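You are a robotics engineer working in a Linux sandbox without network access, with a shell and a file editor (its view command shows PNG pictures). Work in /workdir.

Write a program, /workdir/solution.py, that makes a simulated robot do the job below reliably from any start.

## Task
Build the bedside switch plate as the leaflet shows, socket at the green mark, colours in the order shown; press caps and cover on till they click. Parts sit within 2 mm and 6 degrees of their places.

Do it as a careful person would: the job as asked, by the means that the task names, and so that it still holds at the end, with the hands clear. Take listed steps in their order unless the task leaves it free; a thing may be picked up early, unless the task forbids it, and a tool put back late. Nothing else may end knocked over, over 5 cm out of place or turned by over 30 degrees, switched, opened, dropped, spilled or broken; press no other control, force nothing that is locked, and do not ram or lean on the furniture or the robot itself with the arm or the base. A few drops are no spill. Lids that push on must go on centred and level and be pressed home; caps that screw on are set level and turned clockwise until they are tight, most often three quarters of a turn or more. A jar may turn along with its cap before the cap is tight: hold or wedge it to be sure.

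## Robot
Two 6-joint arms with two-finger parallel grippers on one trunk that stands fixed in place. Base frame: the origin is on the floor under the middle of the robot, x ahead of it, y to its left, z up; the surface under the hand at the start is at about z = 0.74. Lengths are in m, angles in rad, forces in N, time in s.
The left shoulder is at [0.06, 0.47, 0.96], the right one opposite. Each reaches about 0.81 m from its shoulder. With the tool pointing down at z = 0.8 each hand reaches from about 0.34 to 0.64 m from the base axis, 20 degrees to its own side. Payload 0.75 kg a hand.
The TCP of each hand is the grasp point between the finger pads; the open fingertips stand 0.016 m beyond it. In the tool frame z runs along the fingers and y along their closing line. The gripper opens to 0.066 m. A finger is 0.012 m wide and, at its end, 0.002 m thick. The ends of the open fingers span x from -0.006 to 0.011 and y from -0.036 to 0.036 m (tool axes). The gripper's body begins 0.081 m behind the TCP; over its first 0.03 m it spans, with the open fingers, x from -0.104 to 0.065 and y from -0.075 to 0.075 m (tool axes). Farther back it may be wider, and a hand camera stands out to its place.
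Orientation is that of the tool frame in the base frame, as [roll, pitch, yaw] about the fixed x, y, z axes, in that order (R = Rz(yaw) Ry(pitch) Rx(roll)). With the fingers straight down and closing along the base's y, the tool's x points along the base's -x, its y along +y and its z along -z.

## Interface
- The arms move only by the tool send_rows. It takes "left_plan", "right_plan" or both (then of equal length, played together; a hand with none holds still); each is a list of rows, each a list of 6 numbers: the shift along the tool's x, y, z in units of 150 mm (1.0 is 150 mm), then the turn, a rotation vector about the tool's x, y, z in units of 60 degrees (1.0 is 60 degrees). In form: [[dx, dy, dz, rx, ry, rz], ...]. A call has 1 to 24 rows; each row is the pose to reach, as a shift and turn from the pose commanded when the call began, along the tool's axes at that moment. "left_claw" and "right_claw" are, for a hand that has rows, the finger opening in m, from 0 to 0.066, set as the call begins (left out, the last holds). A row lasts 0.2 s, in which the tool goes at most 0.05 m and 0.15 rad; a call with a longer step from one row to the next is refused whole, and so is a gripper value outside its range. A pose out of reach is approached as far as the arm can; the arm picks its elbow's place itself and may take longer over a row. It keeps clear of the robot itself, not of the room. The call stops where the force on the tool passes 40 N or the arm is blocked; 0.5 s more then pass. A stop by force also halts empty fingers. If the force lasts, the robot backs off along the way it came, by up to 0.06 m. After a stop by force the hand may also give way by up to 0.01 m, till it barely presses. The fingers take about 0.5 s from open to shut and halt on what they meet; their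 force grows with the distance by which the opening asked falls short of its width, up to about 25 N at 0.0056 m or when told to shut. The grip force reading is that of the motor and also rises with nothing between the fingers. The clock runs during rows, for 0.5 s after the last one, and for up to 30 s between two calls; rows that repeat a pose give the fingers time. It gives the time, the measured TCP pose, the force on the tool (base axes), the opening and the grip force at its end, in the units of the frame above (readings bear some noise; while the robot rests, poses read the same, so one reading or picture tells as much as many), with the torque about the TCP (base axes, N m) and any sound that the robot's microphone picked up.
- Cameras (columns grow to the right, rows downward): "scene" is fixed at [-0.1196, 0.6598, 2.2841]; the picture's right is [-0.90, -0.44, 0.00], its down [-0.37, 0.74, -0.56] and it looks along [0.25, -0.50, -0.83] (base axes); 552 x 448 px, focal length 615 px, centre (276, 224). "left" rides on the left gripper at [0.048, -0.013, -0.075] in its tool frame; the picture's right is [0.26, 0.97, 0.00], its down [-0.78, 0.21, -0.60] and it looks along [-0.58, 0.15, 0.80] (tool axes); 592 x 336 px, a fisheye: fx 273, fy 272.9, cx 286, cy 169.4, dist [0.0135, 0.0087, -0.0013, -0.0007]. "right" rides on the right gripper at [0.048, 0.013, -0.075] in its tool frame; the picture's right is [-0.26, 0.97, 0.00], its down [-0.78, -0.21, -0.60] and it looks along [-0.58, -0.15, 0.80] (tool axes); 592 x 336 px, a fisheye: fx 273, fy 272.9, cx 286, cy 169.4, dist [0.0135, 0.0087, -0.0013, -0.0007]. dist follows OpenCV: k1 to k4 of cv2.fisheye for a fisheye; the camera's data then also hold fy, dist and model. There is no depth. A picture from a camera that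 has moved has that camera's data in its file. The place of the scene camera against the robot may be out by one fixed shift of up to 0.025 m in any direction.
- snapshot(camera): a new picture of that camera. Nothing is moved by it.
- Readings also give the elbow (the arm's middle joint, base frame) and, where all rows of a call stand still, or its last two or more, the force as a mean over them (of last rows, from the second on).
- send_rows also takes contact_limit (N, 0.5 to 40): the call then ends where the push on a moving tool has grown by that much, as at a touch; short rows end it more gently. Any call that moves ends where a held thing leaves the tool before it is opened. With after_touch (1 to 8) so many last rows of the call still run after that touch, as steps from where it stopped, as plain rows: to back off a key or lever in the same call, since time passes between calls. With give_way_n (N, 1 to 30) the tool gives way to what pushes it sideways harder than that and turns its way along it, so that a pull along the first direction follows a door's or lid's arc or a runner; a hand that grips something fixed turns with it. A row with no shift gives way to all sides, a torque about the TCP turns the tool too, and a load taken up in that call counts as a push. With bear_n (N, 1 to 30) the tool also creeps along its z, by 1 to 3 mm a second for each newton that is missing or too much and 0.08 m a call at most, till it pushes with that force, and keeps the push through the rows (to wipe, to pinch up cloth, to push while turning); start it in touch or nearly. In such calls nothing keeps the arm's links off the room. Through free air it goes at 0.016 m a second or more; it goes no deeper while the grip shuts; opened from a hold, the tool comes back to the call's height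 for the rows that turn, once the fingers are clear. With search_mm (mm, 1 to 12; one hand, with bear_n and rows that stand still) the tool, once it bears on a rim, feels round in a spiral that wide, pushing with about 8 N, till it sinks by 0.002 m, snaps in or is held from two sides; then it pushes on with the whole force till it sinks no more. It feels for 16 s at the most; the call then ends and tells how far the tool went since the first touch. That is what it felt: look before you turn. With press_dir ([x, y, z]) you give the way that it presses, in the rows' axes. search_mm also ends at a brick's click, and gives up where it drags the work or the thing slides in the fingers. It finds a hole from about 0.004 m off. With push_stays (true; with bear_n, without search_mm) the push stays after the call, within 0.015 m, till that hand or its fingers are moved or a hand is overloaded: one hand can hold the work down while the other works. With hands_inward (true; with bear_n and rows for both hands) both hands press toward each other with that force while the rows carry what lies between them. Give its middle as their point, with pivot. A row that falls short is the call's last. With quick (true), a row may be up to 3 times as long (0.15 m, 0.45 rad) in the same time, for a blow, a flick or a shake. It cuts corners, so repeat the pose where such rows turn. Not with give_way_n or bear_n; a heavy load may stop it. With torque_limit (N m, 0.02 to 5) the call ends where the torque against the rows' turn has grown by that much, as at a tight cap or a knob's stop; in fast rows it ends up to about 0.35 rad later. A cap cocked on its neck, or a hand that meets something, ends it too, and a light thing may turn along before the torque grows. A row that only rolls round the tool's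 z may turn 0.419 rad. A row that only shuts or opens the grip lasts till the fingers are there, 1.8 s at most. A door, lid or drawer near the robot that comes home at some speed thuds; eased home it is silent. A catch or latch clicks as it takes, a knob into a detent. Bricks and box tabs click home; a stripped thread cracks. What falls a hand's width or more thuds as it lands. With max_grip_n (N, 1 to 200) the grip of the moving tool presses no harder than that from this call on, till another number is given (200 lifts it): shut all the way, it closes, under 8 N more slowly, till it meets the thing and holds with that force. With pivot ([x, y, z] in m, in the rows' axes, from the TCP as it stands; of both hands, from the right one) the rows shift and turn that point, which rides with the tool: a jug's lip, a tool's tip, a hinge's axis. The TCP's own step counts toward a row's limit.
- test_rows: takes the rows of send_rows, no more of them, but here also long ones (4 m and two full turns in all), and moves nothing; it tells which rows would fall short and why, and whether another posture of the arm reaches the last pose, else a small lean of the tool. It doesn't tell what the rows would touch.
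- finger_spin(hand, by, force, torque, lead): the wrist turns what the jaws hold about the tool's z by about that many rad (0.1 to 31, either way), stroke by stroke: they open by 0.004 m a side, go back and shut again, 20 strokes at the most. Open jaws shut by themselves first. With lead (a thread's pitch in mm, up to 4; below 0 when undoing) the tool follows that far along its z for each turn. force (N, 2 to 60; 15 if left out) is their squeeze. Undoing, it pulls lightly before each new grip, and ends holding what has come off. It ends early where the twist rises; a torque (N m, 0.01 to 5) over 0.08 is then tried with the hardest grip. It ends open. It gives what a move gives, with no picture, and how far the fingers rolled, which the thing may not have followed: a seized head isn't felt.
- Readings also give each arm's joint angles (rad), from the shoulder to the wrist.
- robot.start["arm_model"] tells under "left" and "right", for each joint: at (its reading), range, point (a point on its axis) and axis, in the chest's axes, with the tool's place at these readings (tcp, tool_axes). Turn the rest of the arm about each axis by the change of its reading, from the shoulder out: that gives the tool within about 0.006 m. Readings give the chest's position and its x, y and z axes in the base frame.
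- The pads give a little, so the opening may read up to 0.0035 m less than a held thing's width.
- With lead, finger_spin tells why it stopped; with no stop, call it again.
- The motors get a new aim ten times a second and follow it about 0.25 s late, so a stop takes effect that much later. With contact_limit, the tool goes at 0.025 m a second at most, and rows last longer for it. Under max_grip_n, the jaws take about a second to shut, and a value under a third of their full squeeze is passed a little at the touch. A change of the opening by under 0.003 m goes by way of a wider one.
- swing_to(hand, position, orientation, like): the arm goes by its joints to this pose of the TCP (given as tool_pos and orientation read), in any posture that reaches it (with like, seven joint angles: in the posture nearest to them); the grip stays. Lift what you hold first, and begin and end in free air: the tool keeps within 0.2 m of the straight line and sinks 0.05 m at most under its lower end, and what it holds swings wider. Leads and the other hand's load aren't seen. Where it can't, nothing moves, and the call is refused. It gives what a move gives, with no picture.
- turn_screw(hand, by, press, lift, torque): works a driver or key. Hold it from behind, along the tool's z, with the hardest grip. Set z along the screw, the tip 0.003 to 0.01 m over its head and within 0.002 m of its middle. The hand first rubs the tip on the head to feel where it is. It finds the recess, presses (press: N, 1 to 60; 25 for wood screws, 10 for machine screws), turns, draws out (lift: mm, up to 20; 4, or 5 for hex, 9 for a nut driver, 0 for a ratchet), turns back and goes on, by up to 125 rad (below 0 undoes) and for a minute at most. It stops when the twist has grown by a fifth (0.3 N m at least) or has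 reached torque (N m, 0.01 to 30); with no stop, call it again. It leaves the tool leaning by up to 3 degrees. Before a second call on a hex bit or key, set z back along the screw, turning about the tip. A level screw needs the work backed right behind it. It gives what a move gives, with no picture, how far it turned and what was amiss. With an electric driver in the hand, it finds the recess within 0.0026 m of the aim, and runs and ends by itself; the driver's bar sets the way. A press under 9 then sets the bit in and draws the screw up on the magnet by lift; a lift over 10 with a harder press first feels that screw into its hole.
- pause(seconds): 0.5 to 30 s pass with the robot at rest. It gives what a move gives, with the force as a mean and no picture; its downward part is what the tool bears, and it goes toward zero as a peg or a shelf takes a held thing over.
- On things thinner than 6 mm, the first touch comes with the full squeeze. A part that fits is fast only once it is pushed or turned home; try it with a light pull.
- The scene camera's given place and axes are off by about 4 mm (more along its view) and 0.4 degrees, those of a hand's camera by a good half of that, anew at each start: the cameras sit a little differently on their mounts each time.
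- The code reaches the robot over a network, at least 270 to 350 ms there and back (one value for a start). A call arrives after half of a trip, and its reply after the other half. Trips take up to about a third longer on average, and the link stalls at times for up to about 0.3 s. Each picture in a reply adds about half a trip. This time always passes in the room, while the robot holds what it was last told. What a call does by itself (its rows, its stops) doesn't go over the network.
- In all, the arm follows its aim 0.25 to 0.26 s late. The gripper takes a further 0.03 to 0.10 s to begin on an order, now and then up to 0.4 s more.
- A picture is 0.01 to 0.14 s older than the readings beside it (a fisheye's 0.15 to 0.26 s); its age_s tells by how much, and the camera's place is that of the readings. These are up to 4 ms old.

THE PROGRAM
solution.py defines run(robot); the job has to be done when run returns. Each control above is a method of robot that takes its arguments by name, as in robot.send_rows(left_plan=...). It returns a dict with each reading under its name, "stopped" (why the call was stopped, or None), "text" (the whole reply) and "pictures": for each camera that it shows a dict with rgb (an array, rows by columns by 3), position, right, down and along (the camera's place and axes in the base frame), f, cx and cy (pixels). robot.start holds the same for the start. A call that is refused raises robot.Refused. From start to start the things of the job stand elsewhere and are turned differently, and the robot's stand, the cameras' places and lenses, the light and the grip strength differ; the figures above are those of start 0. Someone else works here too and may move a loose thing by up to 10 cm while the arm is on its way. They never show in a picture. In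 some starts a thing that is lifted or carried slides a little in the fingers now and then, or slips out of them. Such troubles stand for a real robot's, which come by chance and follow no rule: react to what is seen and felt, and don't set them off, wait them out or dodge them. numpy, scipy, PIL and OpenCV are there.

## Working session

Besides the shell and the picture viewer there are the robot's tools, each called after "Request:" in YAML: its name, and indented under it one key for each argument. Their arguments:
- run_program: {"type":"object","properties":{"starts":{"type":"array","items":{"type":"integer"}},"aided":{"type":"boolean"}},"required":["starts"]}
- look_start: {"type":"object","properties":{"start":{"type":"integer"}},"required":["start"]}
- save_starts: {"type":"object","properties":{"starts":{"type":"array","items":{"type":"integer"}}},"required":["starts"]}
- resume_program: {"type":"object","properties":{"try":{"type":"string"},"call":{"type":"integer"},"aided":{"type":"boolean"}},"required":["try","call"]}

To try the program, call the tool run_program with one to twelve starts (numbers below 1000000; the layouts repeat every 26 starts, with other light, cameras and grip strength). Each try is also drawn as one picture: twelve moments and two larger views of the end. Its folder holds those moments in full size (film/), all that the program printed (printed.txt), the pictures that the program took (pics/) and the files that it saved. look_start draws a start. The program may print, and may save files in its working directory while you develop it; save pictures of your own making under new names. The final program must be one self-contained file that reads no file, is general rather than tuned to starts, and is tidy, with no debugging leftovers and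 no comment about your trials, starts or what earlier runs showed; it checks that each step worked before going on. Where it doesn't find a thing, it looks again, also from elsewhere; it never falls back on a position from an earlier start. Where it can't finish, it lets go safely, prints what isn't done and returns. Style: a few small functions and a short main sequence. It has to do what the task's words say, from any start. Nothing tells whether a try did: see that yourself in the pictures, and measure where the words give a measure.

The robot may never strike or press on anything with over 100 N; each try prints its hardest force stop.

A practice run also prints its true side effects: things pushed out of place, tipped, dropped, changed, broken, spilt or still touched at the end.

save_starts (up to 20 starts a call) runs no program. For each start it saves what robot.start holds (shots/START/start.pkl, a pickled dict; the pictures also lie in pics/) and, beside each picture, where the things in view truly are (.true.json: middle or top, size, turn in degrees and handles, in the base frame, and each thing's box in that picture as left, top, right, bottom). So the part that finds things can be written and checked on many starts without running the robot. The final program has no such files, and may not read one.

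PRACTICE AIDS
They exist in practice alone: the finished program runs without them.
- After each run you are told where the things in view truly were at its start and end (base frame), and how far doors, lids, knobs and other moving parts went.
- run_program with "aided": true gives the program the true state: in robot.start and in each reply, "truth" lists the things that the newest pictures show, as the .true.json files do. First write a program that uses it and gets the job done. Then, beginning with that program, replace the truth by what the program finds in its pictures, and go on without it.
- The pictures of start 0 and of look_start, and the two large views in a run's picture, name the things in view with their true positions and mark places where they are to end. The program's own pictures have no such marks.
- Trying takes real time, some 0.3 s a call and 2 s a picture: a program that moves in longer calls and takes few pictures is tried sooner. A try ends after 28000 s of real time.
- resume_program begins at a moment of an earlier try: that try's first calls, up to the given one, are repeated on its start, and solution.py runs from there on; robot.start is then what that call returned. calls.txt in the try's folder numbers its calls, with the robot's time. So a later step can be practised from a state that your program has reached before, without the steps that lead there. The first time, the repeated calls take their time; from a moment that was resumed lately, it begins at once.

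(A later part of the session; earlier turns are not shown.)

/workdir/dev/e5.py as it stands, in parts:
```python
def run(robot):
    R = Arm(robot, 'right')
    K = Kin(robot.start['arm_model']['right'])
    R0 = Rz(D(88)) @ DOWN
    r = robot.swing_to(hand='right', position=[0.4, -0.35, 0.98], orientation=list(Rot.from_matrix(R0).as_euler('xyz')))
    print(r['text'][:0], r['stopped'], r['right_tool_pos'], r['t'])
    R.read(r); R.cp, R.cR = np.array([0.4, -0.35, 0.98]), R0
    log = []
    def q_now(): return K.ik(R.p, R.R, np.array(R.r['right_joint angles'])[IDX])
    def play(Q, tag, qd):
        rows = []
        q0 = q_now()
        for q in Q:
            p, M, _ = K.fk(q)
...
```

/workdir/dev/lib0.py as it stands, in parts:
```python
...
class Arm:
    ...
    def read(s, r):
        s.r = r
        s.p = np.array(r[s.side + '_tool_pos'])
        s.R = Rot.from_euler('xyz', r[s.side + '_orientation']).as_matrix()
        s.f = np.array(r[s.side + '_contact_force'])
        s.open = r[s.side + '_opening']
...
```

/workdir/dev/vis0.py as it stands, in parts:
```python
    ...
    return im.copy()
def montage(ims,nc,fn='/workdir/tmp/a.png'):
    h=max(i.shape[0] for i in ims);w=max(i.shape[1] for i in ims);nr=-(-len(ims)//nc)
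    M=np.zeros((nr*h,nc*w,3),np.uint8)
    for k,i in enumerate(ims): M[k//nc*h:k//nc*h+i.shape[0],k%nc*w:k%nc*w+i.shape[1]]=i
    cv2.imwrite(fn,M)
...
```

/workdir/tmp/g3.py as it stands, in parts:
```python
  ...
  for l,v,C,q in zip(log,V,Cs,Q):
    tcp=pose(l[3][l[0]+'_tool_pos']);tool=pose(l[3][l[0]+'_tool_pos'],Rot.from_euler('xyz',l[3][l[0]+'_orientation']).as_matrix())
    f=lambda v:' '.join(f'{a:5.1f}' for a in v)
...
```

```bash
cd /workdir
cat > dev/p1_base.py <<'E'
"""Builds the bedside switch plate: grid frame, modules, caps and cover.

Every thing is a wire model that is fitted to the edges in the hand cameras'
pictures. The back box is the landmark on which both arms calibrate themselves.
The right hand assembles; the left one brings it the modules it cannot reach.
"""
import cv2
import numpy as np
from scipy.spatial.transform import Rotation

MM, DEG = 1e-3, np.pi / 180
TABLE_Z = 0.74
inv, norm = np.linalg.inv, np.linalg.norm


class Trouble(Exception):
    """A step did not work out."""


# ---------------------------------------------------------------- poses (4 x 4)

def pose(position=(0, 0, 0), turn=(0, 0, 0)):
    result = np.eye(4)
    result[:3, :3] = Rotation.from_rotvec(turn).as_matrix()
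    result[:3, 3] = position
    return result


def shift(x=0.0, y=0.0, z=0.0):
    """A translation given in millimetres."""
    return pose(np.array([x, y, z]) * MM)


def spin(angle):
    return pose(turn=(0, 0, angle))


def yaw_of(frame):
    return np.arctan2(frame[1, 0], frame[0, 0])


def apply(frame, points):
    return points @ frame[:3, :3].T + frame[:3, 3]


def gap(start, end):
    """Shift and rotation vector, in base axes, that lead from one pose to another."""
    turn = Rotation.from_matrix(end[:3, :3] @ start[:3, :3].T).as_rotvec()
    return np.r_[end[:3, 3] - start[:3, 3], turn]


def about(centre, twist):
    """The motion that turns about a point and then shifts."""
    return pose(centre + twist[:3], twist[3:]) @ pose(-centre)


def nudged(frame, twist):
    return about(frame[:3, 3], twist) @ frame


def between(start, end, step, turn_step):
    """Poses on the straight way to end, no farther apart than the given steps."""
    twist = gap(start, end)
    count = int(max(norm(twist[:3]) / step, norm(twist[3:]) / turn_step)) + 1
    return [nudged(start, twist * i / count) for i in range(1, count + 1)]


def doubt(millimetres, degrees, axes=np.eye(4)):
    """Covariance of a pose, from its standard deviations along the given axes."""
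    turn = np.kron(np.eye(2), axes[:3, :3])
    spread = np.r_[np.ones(3) * millimetres * MM, np.ones(3) * degrees * DEG]
    return turn @ np.diag(spread ** 2) @ turn.T


E
cat > dev/p2_shapes.py <<'E'
# ---------------------------------------------------------------- the parts
# Sizes are in mm. A part's origin is the middle of its underside; x runs along
# the row of modules, away from the socket, and y away from the green mark.

def block(half_x, half_y, bottom, top, x=0.0, y=0.0):
    return np.array([[x - half_x, x + half_x], [y - half_y, y + half_y], [bottom, top]])


def loop(corners):
    return list(zip(corners, np.roll(corners, -1, axis=0)))


def outline(solid, level=1):
    """The edges round a block's top (level 1) or underside (level 0)."""
    x, y, z = solid
    return loop([(x[i], y[j], z[level]) for i, j in ((0, 0), (1, 0), (1, 1), (0, 1))])


def wire(solid):
    low, high = outline(solid, 0), outline(solid, 1)
    return low + high + [(a[0], b[0]) for a, b in zip(low, high)]


def ring(x, y, z, radius):
    return loop([(x + 1.08 * radius * np.cos(a), y + 1.08 * radius * np.sin(a), z)
                 for a in np.arange(8) * np.pi / 4])


class Shape:
    """Blocks that hide what lies behind them, and points along the edges that show."""

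    def __init__(self, solids, lines, step=2.0):
        self.solids = np.array(solids).reshape(-1, 3, 2) * MM
        points, tangents = [], []
        for a, b in np.array(lines, float):
            count = max(1, round(norm(b - a) / step))
            points += [a + (b - a) * (i + 0.5) / count for i in range(count)]
            tangents += [(b - a) / norm(b - a)] * count
        self.points, self.tangents = np.array(points) * MM, np.array(tangents)


PITCH = 22.2
BOX_TOP, FRAME_TOP, FLANGE_FOOT, FLANGE_TOP, CAP_TOP = 50.0, 5.0, 24.5, 26.5, 12.0
GREEN_MARK = block(24, 6.5, 10, 13.5, -66.6, -54)


def box_shape():
    body, board = block(114.5, 39.4, 10, BOX_TOP), block(137, 63, 0, 10)
    lines = wire(body) + outline(board) + outline(GREEN_MARK) + outline(block(95.2, 36.4, 0, BOX_TOP))
    for x in (-127, 127):
        lines += ring(x, -53, 10.5, 4.2) + ring(x, 53, 10.5, 4.2)
    return Shape([body, board], lines, 3.0)


def frame_shape():
    plate = block(115, 40, 0, FRAME_TOP)
    lines = outline(plate) + ring(-104, 0, FRAME_TOP, 2.4) + ring(104, 0, FRAME_TOP, 2.4)
    ribs = np.array([-4, -2, -1, 0, 1, 2, 3, 4]) * PITCH
    for a, b in zip(ribs, ribs[1:]):
        lines += outline(block((b - a) / 2 - 0.95, 20.4, 0, FRAME_TOP, (a + b) / 2))
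    return Shape([plate], lines, 3.0)


def module_shape(extra):
    body = block(9.6 + extra, 19.8, 0.8, FLANGE_FOOT)
    flange = block(11 + extra, 22.1, FLANGE_FOOT, FLANGE_TOP)
    boss = block(7 + extra, 14.9, FLANGE_TOP, 33.8)
    return Shape([body, flange, boss], wire(body) + outline(flange) + wire(boss))


def cap_shape(extra, spots=()):
    body = block(10.5 + extra, 21.8, 0, CAP_TOP)
    marks = [line for x, y, radius in spots for line in ring(x, y, CAP_TOP, radius)]
    return Shape([body], wire(body) + marks)


def cover_shape():
    rails = [block(120, 10.8, 0, 10, 0, y) for y in (-34.2, 34.2)]
    ends = [block(15.3, 45, 0, 10, x) for x in (-104.7, 104.7)]
    return Shape(rails + ends, outline(block(119.6, 44.8, 0, 10)) + outline(block(89.4, 23.4, 0, 10)), 3.0)


def finger_corners(opening, side):
    """Corners of a finger's outline as its camera sees it, in tool axes (mm)."""
    corners = np.array([(-22.4, 5.55, -40), (-2.05, -0.05, 16.6), (7.55, -0.05, 16.6),
                        (7.55, 2.6, 16.6), (15.05, 18, -20)])
    return (corners + (0, opening / MM / 2, 0)) * (1, side, 1)


BOX, FRAME, COVER = box_shape(), frame_shape(), cover_shape()
MODULE, WIDE_MODULE = module_shape(0), module_shape(PITCH / 2)
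CAP, WIDE_CAP = cap_shape(0), cap_shape(PITCH / 2)


E
cat > dev/p3_view.py <<'E'
# ---------------------------------------------------------------- seeing

def hidden(points, eye, shape, frame, margin):
    """Which points have a solid of the shape, grown by the margin, before them."""
    back = inv(frame)
    start = apply(back, points)[:, None]
    way = apply(back, eye) - start + 1e-12
    low = (shape.solids[:, :, 0] - margin - start) / way
    high = (shape.solids[:, :, 1] + margin - start) / way
    return (np.minimum(low, high).max(2).clip(0) < np.maximum(low, high).min(2)).any(1)


class View:
    """One picture of a hand camera, with the camera's pose."""

    def __init__(self, picture, camera):
        self.camera = camera
        self.image = cv2.GaussianBlur(picture["rgb"].astype(np.float32), (0, 0), 0.7)
        self.focal = np.array([picture["f"], picture["fy"]])
        self.centre = np.array([picture["cx"], picture["cy"]]) - 0.5
        self.lens = np.r_[picture["dist"][::-1], 1.0]
        self.free = np.zeros(self.image.shape[:2], np.float32)
        cv2.circle(self.free, tuple(self.centre.astype(int)), int(1.07 * picture["f"]), 1, -1)
        self.free[:3] = self.free[-3:] = self.free[:, :3] = self.free[:, -3:] = 0

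    def project(self, points):
        local = apply(inv(self.camera), points)
        radius = norm(local[..., :2], axis=-1, keepdims=True) + 1e-12
        angle = np.minimum(np.arctan2(radius, local[..., 2:]), 1.7)
        bent = angle * np.polyval(self.lens, angle ** 2)
        return self.centre + self.focal * local[..., :2] * bent / radius

    @staticmethod
    def sample(image, pixels, how=cv2.INTER_CUBIC):
        grid = pixels.astype(np.float32).reshape(len(pixels), -1, 2)
        values = cv2.remap(image, grid, None, how, borderMode=cv2.BORDER_REPLICATE)
        return values.reshape(pixels.shape[:-1] + image.shape[2:])

    def shows(self, points):
        return self.sample(self.free, self.project(points), cv2.INTER_NEAREST) > 0

    def mask_fingers(self, tool, opening):
        for side in (-1, 1):
            outward = np.array([0, opening / MM / 2, 0])
            root = (np.array([(-33, 8, -70), (-25, 38, -70), (19, 27, -40)]) + outward) * (1, side, 1)
            knuckle = np.array([(x, y, z) for y in (13, 40) for x, z in
                                ((-30, -75), (14, -36), (22, -38), (27, -45), (26, -56), (5, -72))])
            for corners in (np.vstack([finger_corners(opening, side), root]),
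                            (knuckle + outward) * (1, side, 1)):
                cloud = np.linspace(corners[:, None], corners[None], 5).reshape(-1, 3)
                hull = cv2.convexHull(self.project(apply(tool, cloud * MM)).round().astype(np.int32))
                cv2.fillConvexPoly(self.free, hull, 0)
                cv2.polylines(self.free, [hull], True, 0, 5)

    def visible(self, things, blockers=()):
        """Edge points and directions of the (shape, pose) pairs that nothing hides."""
        points = np.vstack([apply(frame, shape.points) for shape, frame in things])
        tangents = np.vstack([shape.tangents @ frame[:3, :3].T for shape, frame in things])
        seen = self.shows(points)
        for group, margin in ((things, -0.1 * MM), (blockers, 1.5 * MM)):
            for shape, frame in group:
                seen[seen] = ~hidden(points[seen], self.camera[:3, 3], shape, frame, margin)
        return points[seen], tangents[seen]

    def edges_across(self, pixels, normals, reach):
        """For every half pixel along each normal: the nearest edge's offset and weight."""
        steps = np.arange(-reach - 1, reach + 1.25, 0.5)
        profile = self.sample(self.image, pixels[:, None] + steps[:, None] * normals[:, None])
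        slope = norm(profile[:, 2:] - profile[:, :-2], axis=2)
        before, here, after = slope[:, :-2], slope[:, 1:-1], slope[:, 2:]
        contrast = here / (profile[:, 2:-2].mean(2) + 40)
        peak = (here > before) & (here >= after) & (contrast > 0.025)
        offset = steps[2:-2] + 0.25 * np.clip((before - after) / (before - 2 * here + after - 1e-6), -1, 1)
        weight = peak * contrast ** 2 / (contrast ** 2 + 0.06 ** 2)
        index = np.arange(peak.shape[1])
        below = np.maximum.accumulate(np.where(peak, index, -999), axis=1)
        above = np.minimum.accumulate(np.where(peak, index, 999)[:, ::-1], axis=1)[:, ::-1]
        nearest = np.where(index - below < above - index, below, above).clip(0, index[-1])
        return np.take_along_axis(offset, nearest, 1), np.take_along_axis(weight, nearest, 1)

    def align(self, things, centre, covariance, blockers=(), starts=80):
        """The motion about centre that lays the things' edges on the picture's.

        Returns it as a twist, with the share of edges that match and the
        information matrix of the fit.
        """
        twist, prior = np.zeros(6), inv(covariance)
        scatter = np.random.default_rng(0).normal(size=(starts, 6)) @ np.linalg.cholesky(covariance).T
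        scatter[0] = 0
        for guesses, widths in ((scatter, (4, 3, 2, 1.5, 1, 1, 0.7)),
                                (scatter[:starts // 4 + 1] * 0.2, (2, 1.5, 1, 0.7, 0.7)),
                                (scatter[:1] * 0, (0.7, 0.7, 0.7))):
            motion = about(centre, twist)
            points, tangents = self.visible([(shape, motion @ frame) for shape, frame in things], blockers)
            if len(points) < 20:
                return np.zeros(6), 0.0, np.zeros((6, 6))
            pixels = self.project(points)
            flow = np.stack([self.project(points + d * 1e-5) - pixels for d in np.eye(3)], 2) / 1e-5
            normals = np.einsum("nij,nj->ni", flow, tangents)[:, ::-1] * (1, -1)
            normals /= norm(normals, axis=1, keepdims=True)
            push = np.einsum("ni,nij->nj", normals, flow)
            jacobian = np.hstack([push, np.cross(points - centre - twist[:3], push)])
            squares = (jacobian[:, :, None] * jacobian[:, None]).reshape(-1, 36)
            reach = int(min(60, np.abs(guesses @ jacobian.T).max() + 5))
            offsets, weights = self.edges_across(pixels, normals, reach)
            rows = np.arange(len(points))
            for width in widths:
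                moved = guesses @ jacobian.T
                columns = (2 * (moved + reach)).round().astype(int).clip(0, 4 * reach)
                miss = offsets[rows, columns] - moved
                trust = weights[rows, columns] * np.exp(-0.5 * (miss / width) ** 2)
                information = (trust @ squares).reshape(-1, 6, 6)
                pull = (trust * miss) @ jacobian - (twist + guesses) @ prior
                guesses = guesses + np.linalg.solve(information + prior, pull[..., None])[..., 0]
            total = twist + guesses
            best = np.argmax(trust.sum(1) - 0.5 * ((total @ prior) * total).sum(1))
            twist = total[best]
        return twist, trust[best].mean(), information[best]

    def fit(self, shape, frame, covariance, blockers=(), centre=None, starts=80):
        """A thing's pose, refined from a guess, and how well it matches."""
        centre = frame[:3, 3] if centre is None else centre
        twist, match, _ = self.align([(shape, frame)], centre, covariance, blockers, starts)
        return about(centre, twist) @ frame, match

    def colour(self, points):
        """Median colour of those points that the picture shows."""
        points = points[self.shows(points)]
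        if not len(points):
            return np.full(3, np.nan)
        return np.median(self.sample(self.image, self.project(points)), axis=0)

    def candidates(self, shape, middle, radius, count, cell=1.5 * MM):
        """Likely poses of a shape that stands on the table near a point, best first."""
        span = np.arange(-radius, radius, cell)
        ground = np.dstack(np.meshgrid(middle[0] + span, middle[1] + span))
        level = (np.abs(shape.tangents[:, 2]) < 0.1) & (shape.points[:, 2] > 0.75 * shape.points[:, 2].max())
        size = int(norm(shape.points[level, :2], axis=1).max() / cell) + 2
        layers = {}
        for height in np.unique(shape.points[level, 2]):
            plane = np.dstack([ground, np.full(ground.shape[:2], TABLE_Z + height)])
            flat = self.sample(self.image, self.project(plane))
            dy, dx = np.gradient(flat, axis=(0, 1)) / (flat.mean(2, keepdims=True) + 40)
            grain = ((dx + 1j * dy) ** 2).sum(2)
            grain *= self.shows(plane) / (np.abs(grain) + 0.06 ** 2)
            layers[height] = [cv2.GaussianBlur(part.astype(np.float32), (0, 0), 0.8)
                              for part in (grain.real, grain.imag)]
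        yaws = np.arange(-np.pi, 0, 2.2 / size)
        scores = np.zeros((len(yaws),) + ground.shape[:2], np.float32)
        for score, yaw in zip(scores, yaws):
            for height, layer in layers.items():
                chosen = level & (shape.points[:, 2] == height)
                x, y, _ = (apply(spin(yaw), shape.points[chosen]) / cell).round().astype(int).T + size
                expected = -(apply(spin(yaw), shape.tangents[chosen]) @ (1, 1j, 0)) ** 2
                for part, values in zip(layer, (expected.real, expected.imag)):
                    kernel = np.zeros((2 * size + 1,) * 2, np.float32)
                    np.add.at(kernel, (y, x), values / level.sum())
                    score += cv2.filter2D(part, -1, kernel, borderType=cv2.BORDER_CONSTANT)
        top = scores.max(0)
        peaks = np.argwhere((top == cv2.dilate(top, np.ones((9, 9)))) & (top > 0.15))
        peaks = sorted(map(tuple, peaks), key=lambda at: -top[at])[:count]
        return [pose((*ground[at], TABLE_Z), (0, 0, yaws[scores[:, at[0], at[1]].argmax()])) for at in peaks]


E
cat > tmp/t1.py <<'E'
import sys,time,pickle,json
exec(''.join(open(f'dev/{f}.py').read() for f in ('p1_base','p2_shapes','p3_view')))
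exec(open('dev/dbg.py').read())
ims=[]
for st in (0,):
  S,log=pickle.load(open(f'runs/006_start{st}/views.pkl','rb'))
  for l in log[5:8]+log[9:10]:
    r=l[3];sd=l[0];T=rpose(r,sd);v=View(l[4],ppose(l[4]));o=r[sd+'_opening']
    F=Shape([],[(c[i],c[i+1]) for c in (finger_corners(o,1),finger_corners(o,-1)) for i in (0,1,3)],1.)
    t=time.time();T2,q=v.fit(F,T,doubt((1.2,1.2,3),.15,v.camera),centre=v.camera[:3,3]);print(q,time.time()-t,gap(np.eye(4),inv(v.camera)@T@inv(T2)@v.camera)*U)
    v.mask_fingers(T2,o);ims.append(draw(v,[],1.3,mask=True))
montage(ims,2)
E
cat > dev/dbg.py <<'E'
np.set_printoptions(precision=2, suppress=True, linewidth=220)
U=np.r_[[1e3]*3,[57.3]*3]
def rpose(r,sd): return pose(r[sd+'_tool_pos'],Rotation.from_euler('xyz',r[sd+'_orientation']).as_rotvec())
def ppose(p): return pose(p['position'],Rotation.from_matrix(np.array([p['right'],p['down'],p['along']]).T).as_rotvec())
def fmt(v,n=1): return '['+' '.join(f'{a:.{n}f}' for a in np.ravel(v))+']'
def draw(v,groups,sc=2,crop=None,mask=False,text='',gamma=0.7):
    im=cv2.resize(v.image[:,:,::-1],None,fx=sc,fy=sc,interpolation=cv2.INTER_CUBIC).clip(0,255)
    im=((im/255.)**gamma*255).astype(np.uint8)
    if mask:
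        m=cv2.resize(v.free,im.shape[1::-1])<.5;im[m,0]=np.minimum(im[m,0].astype(int)+70,255)
    for g,c in zip(groups,[(0,0,255),(0,255,0),(255,255,0),(255,0,255)]*20):
        P,_=v.visible(*g)
        for u in (v.project(P)+.5)*sc-.5: cv2.circle(im,(int(round(u[0])),int(round(u[1]))),1 if sc>=1.5 else 0,c,-1)
    im=im[::-1,::-1]
    if crop: im=im[int(crop[1]*sc):int(crop[3]*sc),int(crop[0]*sc):int(crop[2]*sc)]
    im=im.copy();cv2.putText(im,text,(4,14),0,.45,(0,255,255))
    return im
def montage(ims,nc,fn='/workdir/tmp/a.png'):
    h=max(i.shape[0] for i in ims);w=max(i.shape[1] for i in ims);nr=-(-len(ims)//nc)
    M=np.zeros((nr*h,nc*w,3),np.uint8)
    for k,i in enumerate(ims): M[k//nc*h:k//nc*h+i.shape[0],k%nc*w:k%nc*w+i.shape[1]]=i
    cv2.imwrite(fn,M)
E
OMP_NUM_THREADS=1 python3 tmp/t1.py
```

```text
0.9787077065626172 0.007732868194580078 [-0.44  0.56  0.12  0.02  0.02  0.05]
0.9788855490403798 0.0068874359130859375 [-0.62  0.34  0.    0.01 -0.    0.02]
0.9694997082758879 0.0069580078125 [-0.64  0.36  0.12  0.06  0.    0.03]
0.42735739689326946 0.006955146789550781 [ 0.93 -1.12 -0.68  0.06 -0.   -0.05]
```

View /workdir/tmp/a.png

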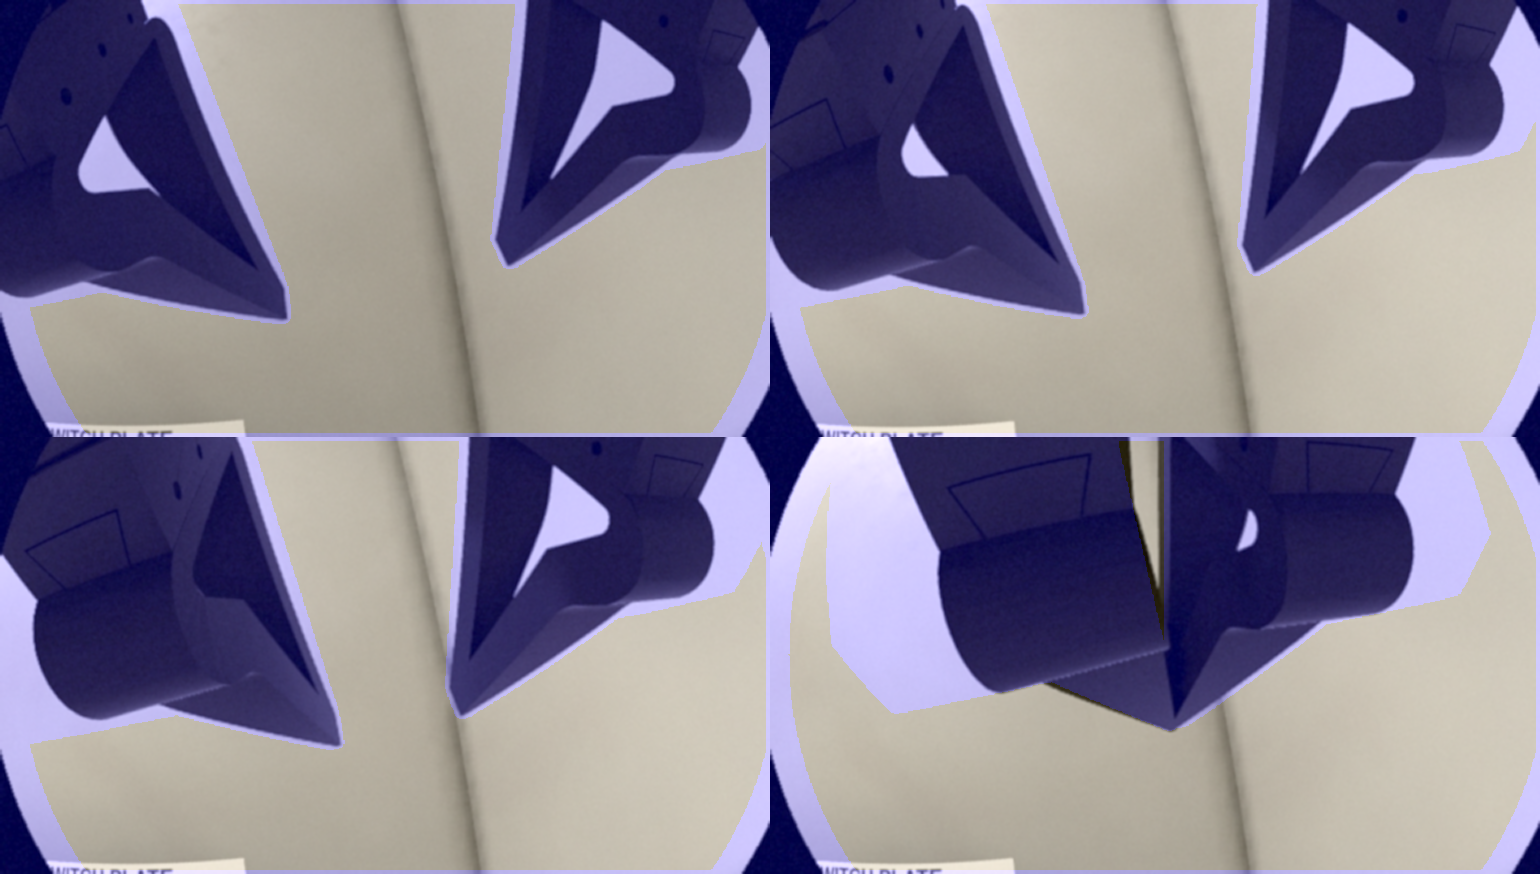

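```bash
cd /workdir && ls -la . dev tmp runs | head -120
```

```text
.:
total 44
drwxr-xr-x  8 agent agent 4096 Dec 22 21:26 .
drwxr-xr-x 22 root  root  4096 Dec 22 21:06 ..
drwxr-xr-x  2 agent agent 4096 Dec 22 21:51 dev
drwxr-xr-x  2 agent agent 4096 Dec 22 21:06 pics
drwxr-xr-x 12 agent agent 4096 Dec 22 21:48 runs
drwxr-xr-x 22 agent agent 4096 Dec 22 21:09 shots
-rw-r--r--  1 agent agent 4750 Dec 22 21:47 solution.py
drwxr-xr-x  3 agent agent 4096 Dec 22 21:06 start0
drwxr-xr-x  2 agent agent 4096 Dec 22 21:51 tmp

dev:
total 68
drwxr-xr-x 2 agent agent 4096 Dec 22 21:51 .
drwxr-xr-x 8 agent agent 4096 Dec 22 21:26 ..
-rw-r--r-- 1 agent agent 1391 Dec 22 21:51 dbg.py
-rw-r--r-- 1 agent agent  974 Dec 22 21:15 e1.py
-rw-r--r-- 1 agent agent 1338 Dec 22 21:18 e2.py
-rw-r--r-- 1 agent agent 1549 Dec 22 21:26 e3.py
-rw-r--r-- 1 agent agent 1102 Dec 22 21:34 e4.py
-rw-r--r-- 1 agent agent 2179 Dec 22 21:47 e5.py
-rw-r--r-- 1 agent agent  990 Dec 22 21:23 kin.py
-rw-r--r-- 1 agent agent 1581 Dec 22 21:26 lib0.py
-rw-r--r-- 1 agent agent 2199 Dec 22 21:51 p1_base.py
-rw-r--r-- 1 agent agent 3642 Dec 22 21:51 p2_shapes.py
-rw-r--r-- 1 agent agent 9676 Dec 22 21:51 p3_view.py
-rw-r--r-- 1 agent agent 5326 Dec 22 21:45 vis0.py

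runs:
total 48
drwxr-xr-x 12 agent agent 4096 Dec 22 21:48 .
drwxr-xr-x  8 agent agent 4096 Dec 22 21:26 ..
drwxr-xr-x  3 agent agent 4096 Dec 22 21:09 002_start1
drwxr-xr-x  4 agent agent 4096 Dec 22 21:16 003_start0
drwxr-xr-x  4 agent agent 4096 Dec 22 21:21 004_start0
drwxr-xr-x  4 agent agent 4096 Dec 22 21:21 004_start1
drwxr-xr-x  4 agent agent 4096 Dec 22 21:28 005_start0
drwxr-xr-x  4 agent agent 4096 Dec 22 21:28 005_start26
drwxr-xr-x  4 agent agent 4096 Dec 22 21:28 005_start52
drwxr-xr-x  4 agent agent 4096 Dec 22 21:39 006_start0
drwxr-xr-x  4 agent agent 4096 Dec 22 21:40 006_start26
drwxr-xr-x  4 agent agent 4096 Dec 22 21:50 007_start0

tmp:
total 2520
drwxr-xr-x 2 agent agent    4096 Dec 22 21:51 .
drwxr-xr-x 8 agent agent    4096 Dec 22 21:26 ..
-rw-r--r-- 1 agent agent   16475 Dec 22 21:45 A0.pkl
-rw-r--r-- 1 agent agent   16475 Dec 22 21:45 A26.pkl
-rw-r--r-- 1 agent agent 1236473 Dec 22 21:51 a.png
-rw-r--r-- 1 agent agent    2022 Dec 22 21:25 an.py
-rw-r--r-- 1 agent agent 1209900 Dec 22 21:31 b.png
-rw-r--r-- 1 agent agent    2604 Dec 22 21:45 b1.py
-rw-r--r-- 1 agent agent    1263 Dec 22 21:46 c1.py
-rw-r--r-- 1 agent agent    5213 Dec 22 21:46 cams0.pkl
-rw-r--r-- 1 agent agent    5213 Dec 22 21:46 cams26.pkl
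-rw-r--r-- 1 agent agent    5213 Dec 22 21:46 cams52.pkl
-rw-r--r-- 1 agent agent     621 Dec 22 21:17 crop.py
-rw-r--r-- 1 agent agent     589 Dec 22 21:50 ctl.py
-rw-r--r-- 1 agent agent    2748 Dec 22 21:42 f1.py
-rw-r--r-- 1 agent agent     425 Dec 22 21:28 g1.py
-rw-r--r-- 1 agent agent     503 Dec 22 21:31 g2.py
-rw-r--r-- 1 agent agent    5919 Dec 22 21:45 g3.py
-rw-r--r-- 1 agent agent     781 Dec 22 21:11 lay.py
-rw-r--r-- 1 agent agent     585 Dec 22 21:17 mont.py
-rw-r--r-- 1 agent agent     898 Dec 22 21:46 o1
-rw-r--r-- 1 agent agent     682 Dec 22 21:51 t1.py
```

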